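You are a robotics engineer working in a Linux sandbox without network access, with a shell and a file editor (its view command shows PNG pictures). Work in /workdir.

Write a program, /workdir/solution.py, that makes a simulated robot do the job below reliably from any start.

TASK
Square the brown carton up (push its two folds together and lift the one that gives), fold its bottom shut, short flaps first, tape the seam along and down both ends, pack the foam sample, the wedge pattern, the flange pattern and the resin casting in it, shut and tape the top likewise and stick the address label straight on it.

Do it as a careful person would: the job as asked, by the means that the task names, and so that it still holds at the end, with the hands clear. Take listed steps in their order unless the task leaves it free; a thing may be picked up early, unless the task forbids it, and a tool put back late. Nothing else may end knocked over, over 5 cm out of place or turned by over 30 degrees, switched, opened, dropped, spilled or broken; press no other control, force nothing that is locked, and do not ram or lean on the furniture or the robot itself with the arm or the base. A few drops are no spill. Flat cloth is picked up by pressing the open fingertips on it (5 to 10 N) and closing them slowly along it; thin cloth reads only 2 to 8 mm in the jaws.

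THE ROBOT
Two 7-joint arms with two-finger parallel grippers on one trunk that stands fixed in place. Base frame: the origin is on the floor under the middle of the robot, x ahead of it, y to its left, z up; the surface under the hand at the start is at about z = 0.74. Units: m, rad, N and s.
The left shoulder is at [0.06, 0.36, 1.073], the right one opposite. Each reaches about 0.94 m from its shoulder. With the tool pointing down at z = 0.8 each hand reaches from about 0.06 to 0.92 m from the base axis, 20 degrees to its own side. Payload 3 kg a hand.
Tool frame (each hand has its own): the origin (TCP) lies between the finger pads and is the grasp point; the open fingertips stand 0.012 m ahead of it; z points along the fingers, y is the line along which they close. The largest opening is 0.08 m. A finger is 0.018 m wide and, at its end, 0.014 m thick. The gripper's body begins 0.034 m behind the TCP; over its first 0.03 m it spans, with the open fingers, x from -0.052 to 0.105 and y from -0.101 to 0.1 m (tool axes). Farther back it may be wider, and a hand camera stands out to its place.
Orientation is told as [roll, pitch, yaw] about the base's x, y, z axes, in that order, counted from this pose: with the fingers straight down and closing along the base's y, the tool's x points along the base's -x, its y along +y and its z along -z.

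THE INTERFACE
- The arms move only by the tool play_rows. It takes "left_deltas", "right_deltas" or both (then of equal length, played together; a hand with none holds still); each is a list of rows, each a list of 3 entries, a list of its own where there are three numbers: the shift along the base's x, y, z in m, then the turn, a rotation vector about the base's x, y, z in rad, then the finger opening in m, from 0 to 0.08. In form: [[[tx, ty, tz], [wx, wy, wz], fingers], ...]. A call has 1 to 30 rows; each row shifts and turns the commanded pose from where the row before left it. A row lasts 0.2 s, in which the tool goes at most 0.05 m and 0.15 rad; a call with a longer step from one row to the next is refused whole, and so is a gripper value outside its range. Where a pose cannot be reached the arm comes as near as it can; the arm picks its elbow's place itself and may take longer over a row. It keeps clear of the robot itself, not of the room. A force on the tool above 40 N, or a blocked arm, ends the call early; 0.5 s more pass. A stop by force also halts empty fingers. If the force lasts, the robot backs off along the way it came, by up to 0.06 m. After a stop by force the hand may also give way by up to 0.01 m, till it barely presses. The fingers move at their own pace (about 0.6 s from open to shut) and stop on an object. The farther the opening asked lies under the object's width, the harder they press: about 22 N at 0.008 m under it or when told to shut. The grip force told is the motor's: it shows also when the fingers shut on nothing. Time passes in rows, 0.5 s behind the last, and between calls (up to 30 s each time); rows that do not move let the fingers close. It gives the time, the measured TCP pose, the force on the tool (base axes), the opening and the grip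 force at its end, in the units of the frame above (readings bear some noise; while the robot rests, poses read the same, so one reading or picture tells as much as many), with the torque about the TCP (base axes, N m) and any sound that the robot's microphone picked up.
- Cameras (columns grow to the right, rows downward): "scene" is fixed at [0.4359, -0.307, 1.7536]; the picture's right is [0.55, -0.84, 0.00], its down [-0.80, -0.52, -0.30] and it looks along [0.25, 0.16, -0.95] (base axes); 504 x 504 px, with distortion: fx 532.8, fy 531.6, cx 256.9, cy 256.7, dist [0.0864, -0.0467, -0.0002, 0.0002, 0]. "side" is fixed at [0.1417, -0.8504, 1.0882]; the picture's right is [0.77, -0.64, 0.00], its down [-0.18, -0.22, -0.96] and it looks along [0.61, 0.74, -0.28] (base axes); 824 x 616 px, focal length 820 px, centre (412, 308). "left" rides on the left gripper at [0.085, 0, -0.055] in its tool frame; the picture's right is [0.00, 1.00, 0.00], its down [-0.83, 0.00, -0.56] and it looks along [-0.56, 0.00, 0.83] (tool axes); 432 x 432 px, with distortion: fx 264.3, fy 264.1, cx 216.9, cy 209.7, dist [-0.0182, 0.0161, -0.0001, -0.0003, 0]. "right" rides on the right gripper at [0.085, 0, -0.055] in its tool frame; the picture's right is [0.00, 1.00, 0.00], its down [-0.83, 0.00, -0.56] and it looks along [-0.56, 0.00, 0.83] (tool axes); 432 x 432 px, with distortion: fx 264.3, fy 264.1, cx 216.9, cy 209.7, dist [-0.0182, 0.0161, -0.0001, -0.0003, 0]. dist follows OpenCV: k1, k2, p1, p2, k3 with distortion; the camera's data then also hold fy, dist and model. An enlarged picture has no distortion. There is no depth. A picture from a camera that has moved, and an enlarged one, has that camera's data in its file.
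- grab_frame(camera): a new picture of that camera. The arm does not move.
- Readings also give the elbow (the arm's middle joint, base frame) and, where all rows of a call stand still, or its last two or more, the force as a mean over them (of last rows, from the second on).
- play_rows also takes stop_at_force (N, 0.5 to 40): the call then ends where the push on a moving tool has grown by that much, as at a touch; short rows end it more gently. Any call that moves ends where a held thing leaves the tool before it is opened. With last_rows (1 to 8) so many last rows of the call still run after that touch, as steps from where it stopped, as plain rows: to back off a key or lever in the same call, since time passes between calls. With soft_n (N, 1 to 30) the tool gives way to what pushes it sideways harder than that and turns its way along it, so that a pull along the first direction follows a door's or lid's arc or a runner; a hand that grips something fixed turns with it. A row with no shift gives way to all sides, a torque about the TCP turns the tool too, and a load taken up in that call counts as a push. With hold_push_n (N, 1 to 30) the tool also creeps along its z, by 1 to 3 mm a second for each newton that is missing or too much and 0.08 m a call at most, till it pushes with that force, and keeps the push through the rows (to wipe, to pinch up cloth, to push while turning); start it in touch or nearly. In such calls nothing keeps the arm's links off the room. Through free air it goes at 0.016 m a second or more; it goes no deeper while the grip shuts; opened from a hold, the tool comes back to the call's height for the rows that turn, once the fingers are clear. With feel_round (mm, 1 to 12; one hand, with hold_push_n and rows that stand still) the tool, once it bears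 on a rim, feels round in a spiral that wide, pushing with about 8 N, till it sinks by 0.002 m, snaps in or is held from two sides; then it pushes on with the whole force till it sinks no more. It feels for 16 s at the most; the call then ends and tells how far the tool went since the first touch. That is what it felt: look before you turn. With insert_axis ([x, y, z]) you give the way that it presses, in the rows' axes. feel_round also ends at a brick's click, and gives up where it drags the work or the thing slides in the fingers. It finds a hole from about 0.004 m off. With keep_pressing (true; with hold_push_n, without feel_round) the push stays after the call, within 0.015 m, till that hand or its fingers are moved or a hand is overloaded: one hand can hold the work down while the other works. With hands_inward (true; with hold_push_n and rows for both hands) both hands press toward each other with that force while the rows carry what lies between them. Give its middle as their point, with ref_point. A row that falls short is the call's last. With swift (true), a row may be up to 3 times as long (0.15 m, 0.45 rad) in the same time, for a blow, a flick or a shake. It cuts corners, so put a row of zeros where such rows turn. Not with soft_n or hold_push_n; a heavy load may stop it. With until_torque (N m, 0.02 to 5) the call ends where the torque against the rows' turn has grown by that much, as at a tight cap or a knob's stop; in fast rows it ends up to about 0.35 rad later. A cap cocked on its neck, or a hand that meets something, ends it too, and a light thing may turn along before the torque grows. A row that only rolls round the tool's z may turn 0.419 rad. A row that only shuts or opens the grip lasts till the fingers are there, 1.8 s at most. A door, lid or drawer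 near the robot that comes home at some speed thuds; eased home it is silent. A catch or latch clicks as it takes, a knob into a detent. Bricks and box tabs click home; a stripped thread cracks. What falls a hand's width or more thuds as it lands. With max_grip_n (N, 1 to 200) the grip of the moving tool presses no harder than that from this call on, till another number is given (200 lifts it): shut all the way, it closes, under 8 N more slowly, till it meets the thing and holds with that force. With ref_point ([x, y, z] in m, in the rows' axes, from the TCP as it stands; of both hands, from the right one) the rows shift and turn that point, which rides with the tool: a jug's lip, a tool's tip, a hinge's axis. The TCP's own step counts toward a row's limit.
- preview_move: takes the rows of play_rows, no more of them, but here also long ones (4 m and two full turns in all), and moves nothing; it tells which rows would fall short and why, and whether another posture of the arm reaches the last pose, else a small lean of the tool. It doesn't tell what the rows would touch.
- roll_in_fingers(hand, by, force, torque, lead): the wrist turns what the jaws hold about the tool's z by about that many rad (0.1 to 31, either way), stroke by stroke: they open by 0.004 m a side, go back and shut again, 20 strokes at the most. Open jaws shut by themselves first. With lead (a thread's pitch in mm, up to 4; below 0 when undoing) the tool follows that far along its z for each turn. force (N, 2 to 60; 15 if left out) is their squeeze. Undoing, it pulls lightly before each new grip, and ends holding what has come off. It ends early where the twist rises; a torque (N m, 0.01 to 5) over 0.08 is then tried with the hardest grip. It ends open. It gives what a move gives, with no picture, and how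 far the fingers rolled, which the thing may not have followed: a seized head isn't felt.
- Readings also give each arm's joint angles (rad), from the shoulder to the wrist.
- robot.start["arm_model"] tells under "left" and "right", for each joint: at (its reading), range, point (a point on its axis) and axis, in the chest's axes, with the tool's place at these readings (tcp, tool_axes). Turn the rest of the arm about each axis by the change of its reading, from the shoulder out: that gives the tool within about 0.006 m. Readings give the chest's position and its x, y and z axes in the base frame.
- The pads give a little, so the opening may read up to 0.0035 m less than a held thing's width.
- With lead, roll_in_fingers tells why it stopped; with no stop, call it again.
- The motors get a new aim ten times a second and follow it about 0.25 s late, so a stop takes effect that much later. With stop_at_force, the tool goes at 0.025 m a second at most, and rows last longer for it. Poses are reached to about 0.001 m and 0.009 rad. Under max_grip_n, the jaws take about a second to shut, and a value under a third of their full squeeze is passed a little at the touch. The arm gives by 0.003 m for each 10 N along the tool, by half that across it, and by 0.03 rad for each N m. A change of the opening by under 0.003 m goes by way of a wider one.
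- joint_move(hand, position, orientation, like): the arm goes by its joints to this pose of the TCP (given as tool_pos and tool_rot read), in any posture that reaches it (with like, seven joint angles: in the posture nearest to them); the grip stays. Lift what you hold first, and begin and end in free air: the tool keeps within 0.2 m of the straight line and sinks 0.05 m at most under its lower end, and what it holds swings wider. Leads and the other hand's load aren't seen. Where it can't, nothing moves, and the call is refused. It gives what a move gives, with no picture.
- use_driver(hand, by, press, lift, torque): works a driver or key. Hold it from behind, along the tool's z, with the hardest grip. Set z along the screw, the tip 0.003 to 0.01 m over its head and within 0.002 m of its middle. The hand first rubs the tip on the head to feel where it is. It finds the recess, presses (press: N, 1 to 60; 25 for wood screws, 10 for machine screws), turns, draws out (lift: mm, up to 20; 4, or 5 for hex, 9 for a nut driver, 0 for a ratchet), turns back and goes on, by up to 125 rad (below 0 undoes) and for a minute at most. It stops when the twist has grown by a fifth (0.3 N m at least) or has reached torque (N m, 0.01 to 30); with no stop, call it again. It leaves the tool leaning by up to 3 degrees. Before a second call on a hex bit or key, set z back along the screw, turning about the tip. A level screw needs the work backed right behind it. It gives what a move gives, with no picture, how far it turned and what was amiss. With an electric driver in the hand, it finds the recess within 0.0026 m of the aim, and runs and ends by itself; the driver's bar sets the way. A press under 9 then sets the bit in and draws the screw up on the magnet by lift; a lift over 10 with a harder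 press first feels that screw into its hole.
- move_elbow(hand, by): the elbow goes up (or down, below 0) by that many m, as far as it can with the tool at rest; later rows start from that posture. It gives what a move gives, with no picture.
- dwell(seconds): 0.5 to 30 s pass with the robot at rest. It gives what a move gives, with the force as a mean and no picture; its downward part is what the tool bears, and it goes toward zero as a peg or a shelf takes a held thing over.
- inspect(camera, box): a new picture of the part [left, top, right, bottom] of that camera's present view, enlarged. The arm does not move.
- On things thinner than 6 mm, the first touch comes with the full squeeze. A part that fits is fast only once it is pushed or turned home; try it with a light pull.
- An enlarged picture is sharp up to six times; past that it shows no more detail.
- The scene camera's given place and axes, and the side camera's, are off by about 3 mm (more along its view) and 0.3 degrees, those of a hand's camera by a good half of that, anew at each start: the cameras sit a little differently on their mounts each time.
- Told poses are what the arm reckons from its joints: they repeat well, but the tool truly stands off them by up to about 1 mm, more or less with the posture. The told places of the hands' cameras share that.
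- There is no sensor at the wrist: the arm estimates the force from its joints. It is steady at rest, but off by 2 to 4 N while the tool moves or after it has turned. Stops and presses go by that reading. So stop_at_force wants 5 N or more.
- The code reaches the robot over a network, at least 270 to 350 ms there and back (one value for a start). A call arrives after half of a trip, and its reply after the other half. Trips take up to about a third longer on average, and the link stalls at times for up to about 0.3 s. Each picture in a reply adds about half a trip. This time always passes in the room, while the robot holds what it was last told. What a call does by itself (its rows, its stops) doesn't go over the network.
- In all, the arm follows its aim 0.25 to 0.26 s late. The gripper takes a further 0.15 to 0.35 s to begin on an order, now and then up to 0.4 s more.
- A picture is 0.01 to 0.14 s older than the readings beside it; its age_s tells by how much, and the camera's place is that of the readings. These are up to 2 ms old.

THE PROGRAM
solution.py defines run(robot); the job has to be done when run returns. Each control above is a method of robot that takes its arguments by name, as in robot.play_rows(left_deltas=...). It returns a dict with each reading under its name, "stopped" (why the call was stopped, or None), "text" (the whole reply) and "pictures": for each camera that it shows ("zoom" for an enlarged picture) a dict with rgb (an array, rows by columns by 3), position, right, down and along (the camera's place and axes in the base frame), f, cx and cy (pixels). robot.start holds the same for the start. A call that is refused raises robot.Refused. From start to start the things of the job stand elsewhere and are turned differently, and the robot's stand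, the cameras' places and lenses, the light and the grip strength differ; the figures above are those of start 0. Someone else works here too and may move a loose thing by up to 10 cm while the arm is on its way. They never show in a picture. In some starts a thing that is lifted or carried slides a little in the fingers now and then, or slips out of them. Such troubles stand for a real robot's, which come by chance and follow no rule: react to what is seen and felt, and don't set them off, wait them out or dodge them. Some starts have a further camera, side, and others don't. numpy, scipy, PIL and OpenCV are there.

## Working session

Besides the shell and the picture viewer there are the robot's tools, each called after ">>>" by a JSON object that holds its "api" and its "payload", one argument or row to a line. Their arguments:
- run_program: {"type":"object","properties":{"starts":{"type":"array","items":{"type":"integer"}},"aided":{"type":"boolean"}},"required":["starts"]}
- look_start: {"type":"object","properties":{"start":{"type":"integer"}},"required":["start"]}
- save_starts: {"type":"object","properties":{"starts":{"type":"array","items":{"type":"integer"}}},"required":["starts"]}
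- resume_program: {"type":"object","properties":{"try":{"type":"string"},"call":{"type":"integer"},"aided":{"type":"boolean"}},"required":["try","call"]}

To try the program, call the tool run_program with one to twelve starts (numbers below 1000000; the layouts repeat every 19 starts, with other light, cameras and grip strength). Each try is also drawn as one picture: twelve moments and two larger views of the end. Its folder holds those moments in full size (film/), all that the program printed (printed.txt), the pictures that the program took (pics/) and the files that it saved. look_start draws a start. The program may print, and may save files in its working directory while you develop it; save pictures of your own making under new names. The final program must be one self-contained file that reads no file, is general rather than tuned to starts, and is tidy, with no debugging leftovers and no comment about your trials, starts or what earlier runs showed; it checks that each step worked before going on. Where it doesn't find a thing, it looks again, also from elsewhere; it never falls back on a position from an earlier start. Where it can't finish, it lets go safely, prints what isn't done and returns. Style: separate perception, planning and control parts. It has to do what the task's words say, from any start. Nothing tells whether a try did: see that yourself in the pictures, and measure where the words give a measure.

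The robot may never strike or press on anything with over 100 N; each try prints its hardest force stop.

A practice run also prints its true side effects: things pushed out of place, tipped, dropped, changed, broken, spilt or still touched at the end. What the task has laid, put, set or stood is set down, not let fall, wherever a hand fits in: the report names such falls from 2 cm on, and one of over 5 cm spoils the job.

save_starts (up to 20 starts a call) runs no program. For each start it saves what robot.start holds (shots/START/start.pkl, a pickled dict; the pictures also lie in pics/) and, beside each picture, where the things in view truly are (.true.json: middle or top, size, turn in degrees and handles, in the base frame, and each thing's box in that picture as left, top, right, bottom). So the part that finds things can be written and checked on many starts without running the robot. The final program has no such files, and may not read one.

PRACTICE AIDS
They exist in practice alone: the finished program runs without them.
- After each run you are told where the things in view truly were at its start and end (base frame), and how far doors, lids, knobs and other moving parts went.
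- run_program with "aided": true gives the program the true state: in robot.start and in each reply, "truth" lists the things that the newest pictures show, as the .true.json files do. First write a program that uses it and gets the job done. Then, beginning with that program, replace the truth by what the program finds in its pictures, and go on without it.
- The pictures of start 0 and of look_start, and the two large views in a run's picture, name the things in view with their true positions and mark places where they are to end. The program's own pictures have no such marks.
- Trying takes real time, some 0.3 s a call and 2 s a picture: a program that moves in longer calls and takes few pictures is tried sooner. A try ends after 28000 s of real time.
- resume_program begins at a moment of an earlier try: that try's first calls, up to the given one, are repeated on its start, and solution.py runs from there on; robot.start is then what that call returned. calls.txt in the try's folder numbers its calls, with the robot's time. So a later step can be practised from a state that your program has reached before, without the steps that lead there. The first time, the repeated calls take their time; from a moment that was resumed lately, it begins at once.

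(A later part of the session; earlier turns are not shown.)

```bash
cd /workdir; ls; cat /tmp/x.py; wc -l src/*.py; cat build.sh
```

```text
__pycache__
build.sh
dev
mk.sh
mont.py
pics
res.py
runs
shots
show.sh
sm.sh
solution.py
src
start0
tab.py
v
ATTEMPTS = 4
SUBST = False
def main(job, n):
    if n in (9, 2):
        take = job.take_gun; done = []
        def take_gun():
            if not done:
                done.append(1)
                boxes = board_boxes(job.table) + carton_box(job.carton, 0.0)
                job.ready_gun()
                if hoisting_room(job.gun, boxes) < 0.006:
                    job.gun, poses = plan_gun_shift(job.gun, job.gun_home, boxes, hoisting_room); job.arms.move("right", *poses); job.ready_gun()
                job.gun, poses = plan_gun_flip(job.gun, job.gun_home, job.table, boxes)
                for k in range(0, len(poses), 15):
                    job.arms.move("right", *poses[k:k + 15]); job.arms.robot.grab_frame(camera="scene")
                log("FLIPPED", _D["truth"]["red tape gun"])
            take()
        job.take_gun = take_gun
    job.run()
   326 src/1_geometry.py
   233 src/2_perception.py
   224 src/2b_finders.py
   486 src/3_planning.py
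   253 src/3b_layout.py
   166 src/4_control.py
   617 src/5_job.py
  2305 total
#!/bin/bash
# build.sh [dev [extra.py]]
cd /workdir
cat src/1_geometry.py src/2_perception.py src/2b_finders.py src/3_planning.py src/3b_layout.py src/4_control.py src/5_job.py > /tmp/core.py
if [ "$1" = dev ]; then cat /tmp/core.py dev/hook.py $2 > solution.py; elif [ "$1" = final ]; then cp /tmp/core.py solution.py; fi
python3 -m py_compile /tmp/core.py solution.py
```

```bash
cd /workdir; cat src/5_job.py
```

```text
# ======================================================================
# The job
# ======================================================================

ATTEMPTS = 6
WHOLE_TABLE = (0.3, 1.0, -0.62, 0.36)
GUN_AREA = (0.3, 1.0, -0.95, 0.0)
SHORT_FOLDED, ALL_FOLDED = (68, 68, 0, 0), (88, 88, 45, 45)
FLARED = (0, 0, -31, -24)


class Job:
    """The steps.  Each begins by looking at how things stand, so that it can be tried again."""

    def __init__(self, robot):
        self.arms = Arms(robot)
        self.white = {}
        self.table = self.layout = self.carton = self.label = self.gun = self.gun_home = None
        self.items = {}              # name: shape and place of what is still on the table
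        self.carried = None          # hand and pose at which the item in it was taken
        self.stowed = set()          # items that have been carried to the carton
        self.handle = None           # the gun's handle as seen when it was taken
        self.laid_down = self.has_label = False
        self.lift = 0.11             # at which items are carried

    def steps(self):
        packing = [(f"pack the {stowing.name}", lambda stowing=stowing: self.pack(stowing))
                   for stowing in PACKING]
        return [("find the things", self.survey),
                ("make room for the carton", self.make_room),
                ("square the carton up", self.square_up),
                ("stand the carton bottom up", self.stand_up),
                ("fold the bottom shut", lambda: self.fold_flaps(STILTS)),
                ("tape the bottom", lambda: self.tape(STILTS)),
                ("turn the carton upright", self.turn_upright),
                ("open the top wide", self.flare),
                *packing,
                ("fold the top shut", lambda: self.fold_flaps(SHUT)),
                ("tape the top", lambda: self.tape(SHUT)),
                ("stick the label on", self.stick_label),
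                ("press the label down and check it", self.check_label)]

    def run(self):
        steps = self.steps()
        while steps and self.attempt(*steps[0]):
            steps.pop(0)
        print("Not done: " + "; ".join(name for name, _ in steps) if steps else "All done.")

    def attempt(self, name, step):
        for _ in range(ATTEMPTS):
            try:
                step()
                return True
            except (Trouble, self.arms.robot.Refused) as trouble:
                print(f"Could not {name}: {trouble}")
                self.let_go()
        return False

    def let_go(self):
        """Take the hands clear and put down what they hold."""
        try:
            self.arms.back_off()
            if self.handle is not None and self.arms.holds("right"):
                self.arms.travel((survey_poses(0.55)[0], None))
                self.return_gun()
            if self.carried and self.arms.holds(self.carried[0]):
                self.put_down(*self.carried)
        except (Trouble, self.arms.robot.Refused) as trouble:
            print(f"Could not let go as planned: {trouble}")
            self.arms.back_off()
        if not self.arms.holds("right"):
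            self.handle = None
        self.carried = None

    def let_fingers_open(self):
        """Free the right hand from something that rests on the table."""
        self.arms.move("right", self.arms.aim["right"].jaws(0.06).slow(4))
        self.arms.back_off()

    # ---- Looking ----

    def look(self, *hands):
        views = []
        for hand in hands or HANDS:
            view = View(self.arms.picture(hand), self.white.get(hand))
            for other in HANDS:
                parts = hand_parts(self.arms.opening(other))[:4 if other == hand else None]
                view.hide([self.arms.pose(other).carry(part) for part in parts])
            self.white[hand] = view.white
            self.arms.trim(hand)
            views.append(view)
        return views

    def look_over_table(self):
        views = []
        for x in (0.56, 0.76):
            self.arms.travel(survey_poses(x))
            views += self.look()
        return views

    def survey(self):
        self.white = {}
        views = self.look_over_table()
        carton = find_flat_carton(views, (*WHOLE_TABLE[:3], 0.1))
        gun = find_gun(views, GUN_AREA)
        self.label = find_label(views, (0.5, 1.05, -0.3, 0.35))
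        items = {name: find_item(views, item, area=WHOLE_TABLE) for name, item in ITEMS.items()}
        things = {"carton": carton, "tape gun": gun, "label": self.label, **items}
        if not all(things.values()):
            raise Trouble("can't see the " + ", ".join(name for name in things if not things[name]))
        self.carton = carton.place
        self.gun = self.gun_home = gun.place
        self.items = {name: (ITEMS[name], found.place) for name, found in items.items()}
        self.table = find_table(views, placed(lying_carton(2))(self.carton)
                                + placed(GUN_PARTS)(self.gun)
                                + [place.to_base(part) for item, place in self.items.values()
                                   for part in item.parts])
        self.layout = plan_layout(self.table, self.fixtures())

    def fixtures(self):
        return (board_boxes(self.table) + [Box.about(self.label, [part]) for part in (FEEDER, LABEL + Z * FEEDER_HEIGHT)]
                + [Box.about(self.gun, [part]) for part in GUN_PARTS])

    def obstacles(self, but=None):
        return self.fixtures() + [Box.about(place, item.parts)
                                  for name, (item, place) in self.items.items() if name != but]

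    def see_carton(self, height, *stages):
        """Look at the carton from both ends; a stage is a shape and its likely states.

        Gives the index of the stage that fits best, its state and the views.
        """
        for area in (None, around(self.carton, 0.16)):
            poses = carton_view_poses(self.carton, height)
            poses = poses[0].jaws(0.0 if self.has_label else 0.08), poses[1]
            self.arms.travel(raised(poses, 0.05) if area else poses)
            views = self.look()
            yaws = np.arange(-45, 46, 9) + self.carton.yaw
            finds = [locate(views, "card", shape, states, self.carton, area, yaws) for shape, states in stages]
            best = max(filter(None, finds), key=lambda found: found.score, default=None)
            if best and (area or best.score > 0.7):
                self.carton = best.place
                return [found is best for found in finds].index(True), best.state, views
        raise Trouble("can't make out the carton")

    def follow_carton(self, views, shape, states):
        """Check in passing that the carton is where it was, and allow for a small shift."""
        found = locate(views, "card", shape, states, self.carton, least=0.5)
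        if found is None:
            raise Trouble("the carton has been moved")
        if not found.place.near(self.carton, 0.009, 2.5):
            self.carton = found.place

    def see_flaps(self, middle, *states):
        """The folds of the standing carton's upper flaps; it is first brought to the work place if need be."""
        work = self.layout.work
        stages = [(lambda folds: standing_carton(middle, folds), states)]
        if middle == STILTS:
            stages.append(rigid(standing_carton(STILTS, OPEN, 70)))
        for moves_left in (2, 1, 0):
            skewed, flaps, _ = self.see_carton(middle + 0.02, *stages)
            if not skewed and (self.carton.near(work, 0.022, 7) or not moves_left):
                return flaps
            if skewed or middle == STILTS and min(flaps[2:]) <= 25:
                self.carry(SHIFT, work, work)
            elif min(flaps[2:]) <= 25 < max(flaps[2:]):
                return flaps
            else:
                if not self.arms.try_play(sliding_stroke(self.carton, work, middle, flaps)):
                    self.let_fingers_open()
                self.carton = work
        raise Trouble("the carton doesn't stay square")

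    def seek_item(self, name):
        """Look for an item round its last place, and then all over the table."""
        place = self.items[name][1]
        x, y = np.clip(place.x, 0.5, 0.72), np.clip(place.y, 0.0, 0.25)
        self.arms.travel((looking(vec(x, y, TABLE), -10, 75, 0.42).jaws(0.08), None))
        for views in (lambda: self.look("left"), self.look_over_table):
            seen = views()
            finds = [(find_item(seen, item, area=WHOLE_TABLE), item) for item in ITEMS[name].postures()]
            finds = [(found.score + 0.08 * (item is ITEMS[name]), item, found.place)
                     for found, item in finds if found]
            if finds:
                self.items[name] = max(finds, key=lambda find: find[0])[1:]
                return
        raise Trouble(f"can't see the {name}")

    # ---- Moving items ----

    def pick(self, name, plan):
        """Take an item up with the grasp that plan(item, place) gives; None if it gives none.

        Where it is hidden from close by, a second look from afar has to make sure of its place.
        """
        sure = False
        for _ in range(ATTEMPTS):
            item, place = self.items[name]
            grasp = plan(item, place)
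            if grasp is None:
                return None
            hand, pose = grasp.hand, grasp.pose.at(place)
            self.arms.move(hand, pose.up(self.lift + 0.02), pose.up(0.065))
            found = find_item(self.look(hand), item, place)
            if found and found.place.near(place, 0.015, 15):
                self.items[name], pose = (item, found.place), grasp.pose.at(found.place)
            elif not sure:
                self.arms.move(hand, pose.up(self.lift))
                self.make_way(hand)
                self.seek_item(name)
                sure = self.items[name][0] is item and self.items[name][1].distance(place) < 0.008
                continue
            sure = False
            self.arms.move(hand, pose.up(0.035).slow(2), pose.slow(4), pose.jaws(0.0).slow(5))
            if abs(self.arms.opening(hand) - item.width) < 0.012:
                self.carried = hand, pose
                self.arms.move(hand, pose.jaws(0.0).up(0.03).slow(3), pose.jaws(0.0).up(self.lift))
                if self.arms.holds(hand):
                    return grasp
            self.carried = None
            self.arms.move(hand, self.arms.aim[hand].jaws(pose.grip).slow(3), pose.up(self.lift))
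        raise Trouble(f"can't get hold of the {name}")

    def make_way(self, hand):
        if hand == "right":
            self.arms.travel((None, survey_poses(0.56)[1]))

    def put_down(self, hand, pose):
        """Lower what the hand holds at this pose until it bears, and let go."""
        held = pose.jaws(0.0)
        self.arms.move(hand, held.up(self.lift), held.up(0.05), held.up(0.025).slow(3))
        self.arms.feel(hand, held.up(-0.001))
        self.carried = None
        self.arms.move(hand, self.arms.aim[hand].jaws(pose.grip).slow(4), pose.up(0.04).slow(2), pose.up(self.lift))
        self.make_way(hand)

    def park(self, name, beside, room=None):
        """Move an item to where it is out of the room and can be packed from, or else a stage nearer."""
        lean = next(stowing.lean for stowing in PACKING if stowing.name == name)
        later = carton_box(self.layout.work)
        boxes = self.obstacles(name) + beside
        spots = []

        def plan(item, place):
            grasp = plan_grasp(item, place, boxes, HANDS, (0, 12, -12, 24, -24, -34), (0, 14, -14), (0, 1, -1))
            if grasp.room < -0.015:
                return None
            spot = plan_parking(item, place, grasp, lean, self.table, boxes, later, room)
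            if grasp.hand == "right":
                spot = spot or plan_parking(item, place, grasp, 0, self.table, boxes)
                self.arms.travel((LEFT_ASIDE, None))
            spots.append(spot)
            return spot and grasp

        grasp = self.pick(name, plan)
        if grasp:
            self.put_down(grasp.hand, grasp.held.at(spots[-1]))
            self.items[name] = self.items[name][0], spots[-1]

    def make_room(self):
        """Move the items that lie where the carton and the hands will be."""
        drag = plan_drag(self.carton, self.layout.squaring, self.fixtures())[1]
        room = underside(self.layout.room, swept(drag[::3]))
        flat = [Box.about(self.carton, lying_carton(2))]
        leans = {stowing.name: stowing.lean for stowing in PACKING}
        for name in 3 * sorted(self.items, key=lambda name: -self.items[name][1].y):
            item, place = self.items[name]
            boxes = self.fixtures() + carton_box(self.layout.work)
            if (Box.about(place, item.parts).gap(room) < 0.012
                    or plan_grasp(item, place, boxes, ("left",), (leans[name],)).room < 0.003):
                self.park(name, flat, room)

    # ---- The carton ----

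    def see_lying_carton(self):
        """The angle to which the lying carton is opened."""
        return self.see_carton(0.04, (lying_shape, [(2,), (20,), (45,), (68,)]))[1][0]

    def still_there(self, angle):
        return shows_carton(self.look(), self.carton, lying_carton(angle))

    def square_up(self):
        goal = self.layout.squaring
        tips = iter((0.0045, 0.006, 0.0035))
        for _ in range(9):
            angle = self.see_lying_carton()
            if angle > 55:
                return
            if angle < 25 and not self.carton.near(goal, 0.012, 4):
                end, stroke = plan_drag(self.carton, goal, self.obstacles())
                self.arms.play(stroke[:1])
                if self.still_there(angle):
                    self.arms.play(stroke[1:])
                    self.carton = end
                continue
            hover, lift, bend = (at(self.carton, stroke) for stroke in
                                 squaring_strokes(angle if angle > 6 else 2, next(tips, 0.0045)))
            self.arms.play(hover)
            if self.still_there(angle) and not self.arms.try_play(lift + bend):
                self.arms.back_off()
        raise Trouble("it doesn't stay open")

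    def carry(self, turn, pivot, end):
        self.arms.play(carrying_stroke(turn, self.carton, pivot, end))
        self.carton = end

    def stand_up(self):
        """The hands square the carton as they clamp it, and it stays so while it stands."""
        work = self.layout.work
        standing = (lambda state: standing_carton(STILTS, OPEN, state[0]), [(90,), (70,)])
        for _ in range(4):
            stage, state, _ = self.see_carton(0.1, standing, (lying_shape, [(68,), (85,)]))
            if stage == 1:
                self.carton = Place(*self.carton.to_base(X * cos(state[0]) * WIDTH / 2)[:2], self.carton.yaw)
                pivot = Place(*self.layout.squaring.to_base(X * 0.03)[:2], self.layout.squaring.yaw)
                self.carry(STAND_UP, pivot, pivot if self.layout.cramped else work)
            elif abs(state[0] - 90) > 4 or not self.carton.near(work, 0.022, 7):
                self.carry(SHIFT, work, work)
            else:
                return
        raise Trouble("it doesn't stand square")

    def fold_flaps(self, middle):
        begun = OPEN if middle == STILTS else FLARED
        states = [begun, SHORT_FOLDED[:2] + begun[2:], ALL_FOLDED[:3] + begun[3:], ALL_FOLDED]
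        flaps = self.see_flaps(middle, *states)
        if min(flaps[:2]) < 32 and max(flaps[2:]) < 15:
            self.arms.play(at(self.carton, short_flap_stroke(middle, 130 if middle == STILTS else 120)))
            flaps = self.see_flaps(middle, *states)
            if min(flaps[:2]) < 32:
                raise Trouble("a short flap is still up")
        if min(flaps[2:]) < 28:
            near, far = np.minimum(flaps[2:] - 3, (20, 0))
            self.arms.play(at(self.carton, long_flap_stroke(self.carton, middle, near, far)))
            flaps = self.see_flaps(middle, *states)
        if min(flaps[2:]) < 28:
            raise Trouble("a long flap is still up")

    def turn_upright(self):
        """Bottom up and upright, the carton has the same outline, so it must be seen lying in between."""
        lying = rigid(lying_carton(90, CLOSED))
        for _ in range(4):
            standing = standing_carton(SHUT, OPEN) if self.laid_down else standing_carton(STILTS, CLOSED)
            if self.see_carton(0.1, rigid(standing), lying)[0] == 1:
                self.laid_down = True
                self.carry(SET_UPRIGHT, self.layout.turning, self.layout.turning)
            elif self.laid_down:
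                return
            else:
                if self.layout.cramped:
                    self.bring_shut_carton(STILTS, self.layout.turning)
                self.carry(LAY_DOWN, self.layout.turning, self.layout.turning)
        raise Trouble("it doesn't turn over")

    def flare(self):
        flaps = self.see_flaps(SHUT, OPEN, FLARED)
        if max(flaps[2:]) > -12:
            self.arms.play(at(self.carton, flaring_stroke()))
            flaps = self.see_flaps(SHUT, OPEN, FLARED)
        if max(flaps[2:]) > -12:
            raise Trouble("a long flap is still in the way")

    # ---- Taping ----

    def see_gun(self, boxes):
        """Look at the gun from over its last place, or else seek it all over the table."""
        above = gun_grasp(self.gun).shifted(-0.03 * heading(self.gun.yaw)).up(0.2).jaws(0.08)
        found, sides = None, (1, -1)
        if hand_room("right", above, boxes) > 0.02:
            self.arms.travel((None, above))
            found = find_gun(self.look("right"), around(self.gun, 0.13), sides)
        if found is None:
            self.arms.travel((None, looking(vec(0.62, -0.56, TABLE), 0, 72, 0.55).jaws(0.08)))
            found = find_gun(self.look("right"), GUN_AREA, sides) or find_gun(self.look_over_table(), GUN_AREA, sides)
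        if found is None:
            raise Trouble("can't see the tape gun")
        return found

    def ready_gun(self):
        """See to it that the gun lies right side up, with room for the hand."""
        boxes = board_boxes(self.table) + carton_box(self.carton, 0.0)
        for _ in range(2 * ATTEMPTS):
            found = self.see_gun(boxes)
            expected, self.gun = found.place.near(self.gun, 0.03, 15), found.place
            room = gun_room if found.state > 0 else hoisting_room
            if not expected:
                continue
            if room(self.gun, boxes) < 0.006:
                self.gun, poses = plan_gun_shift(self.gun, self.gun_home, boxes, room)
            elif found.state < 0:
                self.gun, poses = plan_gun_flip(self.gun, self.gun_home, self.table, boxes)
            else:
                return
            if not self.arms.try_play(alone("right", *poses)):
                self.let_fingers_open()
        raise Trouble("can't get at the tape gun")

    def take_gun(self):
        for _ in range(ATTEMPTS):
            self.ready_gun()
            grasp = gun_grasp(self.gun)
            self.arms.move("right", grasp.shifted(-0.02 * heading(self.gun.yaw)).up(0.08).jaws(0.08))
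            if handle_at(self.look("right"), self.gun) < 0.3:
                continue
            self.arms.move("right", grasp.up(0.045).slow(2), grasp.slow(5), grasp.jaws(0.0).slow(5))
            if 0.016 < self.arms.opening("right") < 0.028:
                self.handle = handle_seen(self.look("right")[0], self.arms.pose("right"))
                if self.handle is not None:
                    self.arms.move("right", grasp.jaws(0.0).up(0.03).slow(4), grasp.jaws(0.0).up(0.1).slow(3))
                    return
            self.arms.move("right", grasp.slow(3), grasp.up(0.1))
        raise Trouble("can't get hold of the tape gun")

    def gun_slip(self):
        """By how much the gun has turned and sunk in the fingers since it was taken."""
        seen = handle_seen(self.look("right")[0], self.arms.pose("right"), self.handle)
        if seen is None:
            raise Trouble("the tape gun is not in the hand")
        return (seen - self.handle)[:2]

    def return_gun(self):
        if self.arms.aim["right"].R[2, 2] > -0.9:
            top = max(self.arms.aim["right"].p[2] - TABLE - 0.22, 2 * SHUT)
            way = gun_way(self.carton, min(top, STILTS + SHUT) + 0.03)
            self.arms.move("right", *way[::-1])
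        rest = Pose(self.gun_home.origin, self.gun_home.axes)
        self.arms.move("right", rest.holding(gun_hold()).up(0.1).slow(14))
        slip, deeper = self.gun_slip()
        rest = rest.holding(gun_hold(slip, 0, deeper))
        self.arms.move("right", rest.up(0.04).slow(3), rest.up(0.015).slow(3))
        self.arms.feel("right", rest.up(-0.001))
        self.gun, self.handle = self.gun_home, None
        self.arms.move("right", self.arms.aim["right"].jaws(0.05).slow(4), rest.up(0.04).slow(2), rest.up(0.2))

    def lay_tape(self, top):
        way = gun_way(self.carton, top)
        self.arms.move("right", way[0].slow(14), *way[1:])
        slip, deeper = self.gun_slip()
        views = self.look("left")
        seen = gun_seen(views[0], self.arms.pose("right"), slip, deeper)
        along = seen[1] if seen is not None and abs(seen[1]) > 0.007 else 0.0
        if abs(slip) > 16 or deeper > 0.01 or abs(along) > 0.018:
            raise Trouble("the tape gun has slid in the fingers")
        views[0].hide([self.arms.pose("right").carry(gun_hold().carry(part)) for part in GUN_PARTS], margin=6)
        self.follow_carton(views, lambda flaps: standing_carton(top - SHUT, flaps), [ALL_FOLDED, CLOSED])
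        place = self.carton
        strokes, harder = (Taping(*(at(place, stroke) for stroke in
                                    taping_strokes(top, gun_hold(slip, along, deeper), extra)))
                           for extra in (0.0, 0.004))
        try:
            self.arms.play(strokes.hold_flaps)
            self.arms.play(strokes.anchor)
            if "rip" not in self.arms.sounds:
                strokes = harder
                self.arms.play(strokes.anchor)
            self.arms.play(strokes.onto_top)
            self.arms.play(strokes.along_top)
            self.arms.raise_elbow("left")
            self.arms.try_play(strokes.hold_carton)
            self.arms.play(strokes.down_end)
            self.lift_left_hand(top, strokes.let_carton_go)
            self.arms.play(strokes.cut + strokes.leave)
        except Trouble:
            self.lift_left_hand(top, strokes.let_carton_go)
            self.arms.try_play(alone("right", *gun_escape(place, top, self.arms.aim["right"])) + strokes.leave)
            raise

    def lift_left_hand(self, top, stroke):
        pose = self.arms.aim["left"]
        if self.arms.off_aim("left", stroke[-1][0], 0.05):
            rise = max(TABLE + top + 0.13 - pose.p[2], 0.0)
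            self.arms.try_play(alone("left", pose.up(rise / 6).slow(2), pose.up(rise)) + stroke)

    def see_shut_carton(self, middle):
        """Gives the views; the long flaps may stand up, but their angle is not measured."""
        stages = [rigid(standing_carton(middle, flaps)) for flaps in (CLOSED, ALL_FOLDED)]
        return self.see_carton(middle + 0.02, *stages)[2]

    def bring_shut_carton(self, middle, goal):
        if not self.carton.near(goal, 0.013, 4):
            self.arms.play(sliding_stroke(self.carton, goal, middle, CLOSED))
            self.carton = goal
            self.see_shut_carton(middle)

    def taped(self, middle):
        seam, left, right = tape_cover(self.see_shut_carton(middle), self.carton, middle + SHUT)
        return seam > 0.85 and min(left, right) > 0.026

    def tape(self, middle):
        if not self.taped(middle):
            self.bring_shut_carton(middle, self.layout.work)
            self.take_gun()
            self.lay_tape(middle + SHUT)
            self.return_gun()
            if not self.taped(middle):
                raise Trouble("the tape is not on all the way")

    # ---- Packing ----

    def look_inside(self, item):
        """Look down into the carton, take its place anew, and give the item's span in it."""
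        for _ in range(2):
            self.arms.travel(inside_view_poses(self.carton))
            views = self.look()
            found = locate(views, "card", lambda flaps: standing_carton(SHUT, flaps), [FLARED], self.carton)
            if found:
                self.carton = found.place
                return packed_span(views[0], self.carton, item)
            self.see_flaps(SHUT, FLARED)
        raise Trouble("can't see into the carton")

    def pack(self, stowing):
        name, self.lift = stowing.name, 0.21
        if name in self.stowed and self.look_inside(ITEMS[name]):
            del self.items[name]
            return
        self.arms.travel((None, inside_view_poses(self.carton)[1]))

        def plan(item, place):
            boxes = self.obstacles(name) + carton_box(self.carton)
            grasp = plan_grasp(item, place, boxes, ("left",), (stowing.lean,))
            return grasp if grasp.room > -0.003 else None

        if not self.pick(name, plan):
            self.park(name, carton_box(self.carton))
            raise Trouble("there was no room to take it")
        self.stowed.add(name)
        self.stow(stowing, self.items[name][0])
        if not self.look_inside(ITEMS[name]):
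            raise Trouble("it is not in the carton")
        del self.items[name]

    def stow(self, stowing, item):
        """Set the item in the left hand down in the carton, and push it aside for the next."""
        def hand(tilt, lean, height, x=None):
            return inside(tilt, lean, height, x).at(self.carton)

        lean = stowing.lean
        self.arms.move("left", hand(0, lean, 0.25), hand(0, lean, 0.15), hand(0, lean, 0.11).slow(3))
        self.arms.trim("left")
        for tilt in (stowing.tilt, stowing.tilt / 2, 0):
            low = FLOOR + item.hi[2] * cos(tilt) + item.hi[1] * abs(sin(tilt))
            self.arms.move("left", hand(0, lean, low + 0.055).slow(2), hand(tilt, lean, low + 0.042).slow(4))
            self.arms.feel("left", hand(tilt, lean, low))
            if self.arms.pose("left").p[2] < TABLE + low + 0.012 or tilt == 0:
                break
            self.arms.move("left", hand(tilt, lean, low + 0.045).slow(3))
        self.carried = None
        released = self.arms.aim["left"].jaws(self.arms.opening("left") + 0.011)
        self.arms.move("left", released.slow(4), hand(tilt, lean, max(0.072, released.p[2] - TABLE + 0.02)).slow(3))
        if stowing.push and tilt == stowing.tilt:
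            tilt, x, opening = stowing.push
            lean = 5
            self.arms.move("left", hand(tilt, lean, 0.068).jaws(0.0).slow(6), hand(tilt, lean, 0.06))
            self.arms.feel("left", hand(tilt, lean, 0.038))
            if self.arms.pose("left").p[2] < TABLE + 0.046:
                upright = hand(0, lean, 0.038, x)
                self.arms.move("left", upright.slow(5), *[upright.jaws(grip).slow(2) for grip
                                                         in np.arange(0.02, opening + 0.001, 0.02)],
                               upright.jaws(max(opening - 0.03, 0)).slow(2))
        self.arms.move("left", hand(0, lean, 0.095).slow(5), hand(0, lean, 0.25))

    # ---- The label ----

    def take_label(self):
        for _ in range(ATTEMPTS):
            self.arms.play(label_pick_stroke(self.label)[0][:1])
            label = find_label(self.look("left"), around(self.label, 0.12))
            if label is None:
                self.label = find_label(self.look_over_table(), (0.5, 1.05, -0.3, 0.35)) or self.label
                continue
            moved, self.label = label.distance(self.label) > 0.015, label
            if not moved:
                there, away = label_pick_stroke(label)
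                self.arms.play(there)
                self.has_label = True
                self.arms.play(away)
                return
        raise Trouble("can't see the label on its feeder")

    def stick_label(self):
        self.see_shut_carton(SHUT)
        if not self.has_label:
            self.bring_shut_carton(SHUT, plan_labelling(self.table, self.fixtures(), self.label, self.carton))
            self.take_label()
            self.see_shut_carton(SHUT)
        hold = label_hold()
        watch = looking(self.carton.to_base(LABEL_SPOT + Z * 0.06), self.carton.yaw + 165, 50, 0.32)
        self.arms.play([(label_hover(hold, 0.08).at(self.carton), watch.jaws(0.08))])
        for height in (0.05, 0.03, 0.025):
            self.arms.move("left", label_hover(hold, height).at(self.carton).slow(4))
            views = self.look("right")
            hold = label_seen(views[0], self.arms.pose("left"))
            if hold is None:
                self.has_label = False
                raise Trouble("the label is not in the hand")
            views[0].hide([self.arms.pose("left").carry(hold.carry(LABEL))])
            self.follow_carton(views, *rigid(standing_carton(SHUT, CLOSED)))
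        self.has_label = False
        if not self.arms.try_play(at(self.carton, labelling_stroke(hold))):
            self.arms.move("left", self.arms.aim["left"].jaws(0.012).slow(4))
            self.arms.back_off()

    def check_label(self):
        views = self.see_shut_carton(SHUT)
        label = find_stuck_label(views, self.carton, LABEL_SPOT)
        if label is None:
            self.arms.play(at(self.carton, pressing_stroke()))
            raise Trouble("the label doesn't lie flat on the top")
        if abs(label[2]) > 6:
            print(f"The label is {abs(label[2]):.0f} degrees off straight.")


def run(robot):
    Job(robot).run()
```

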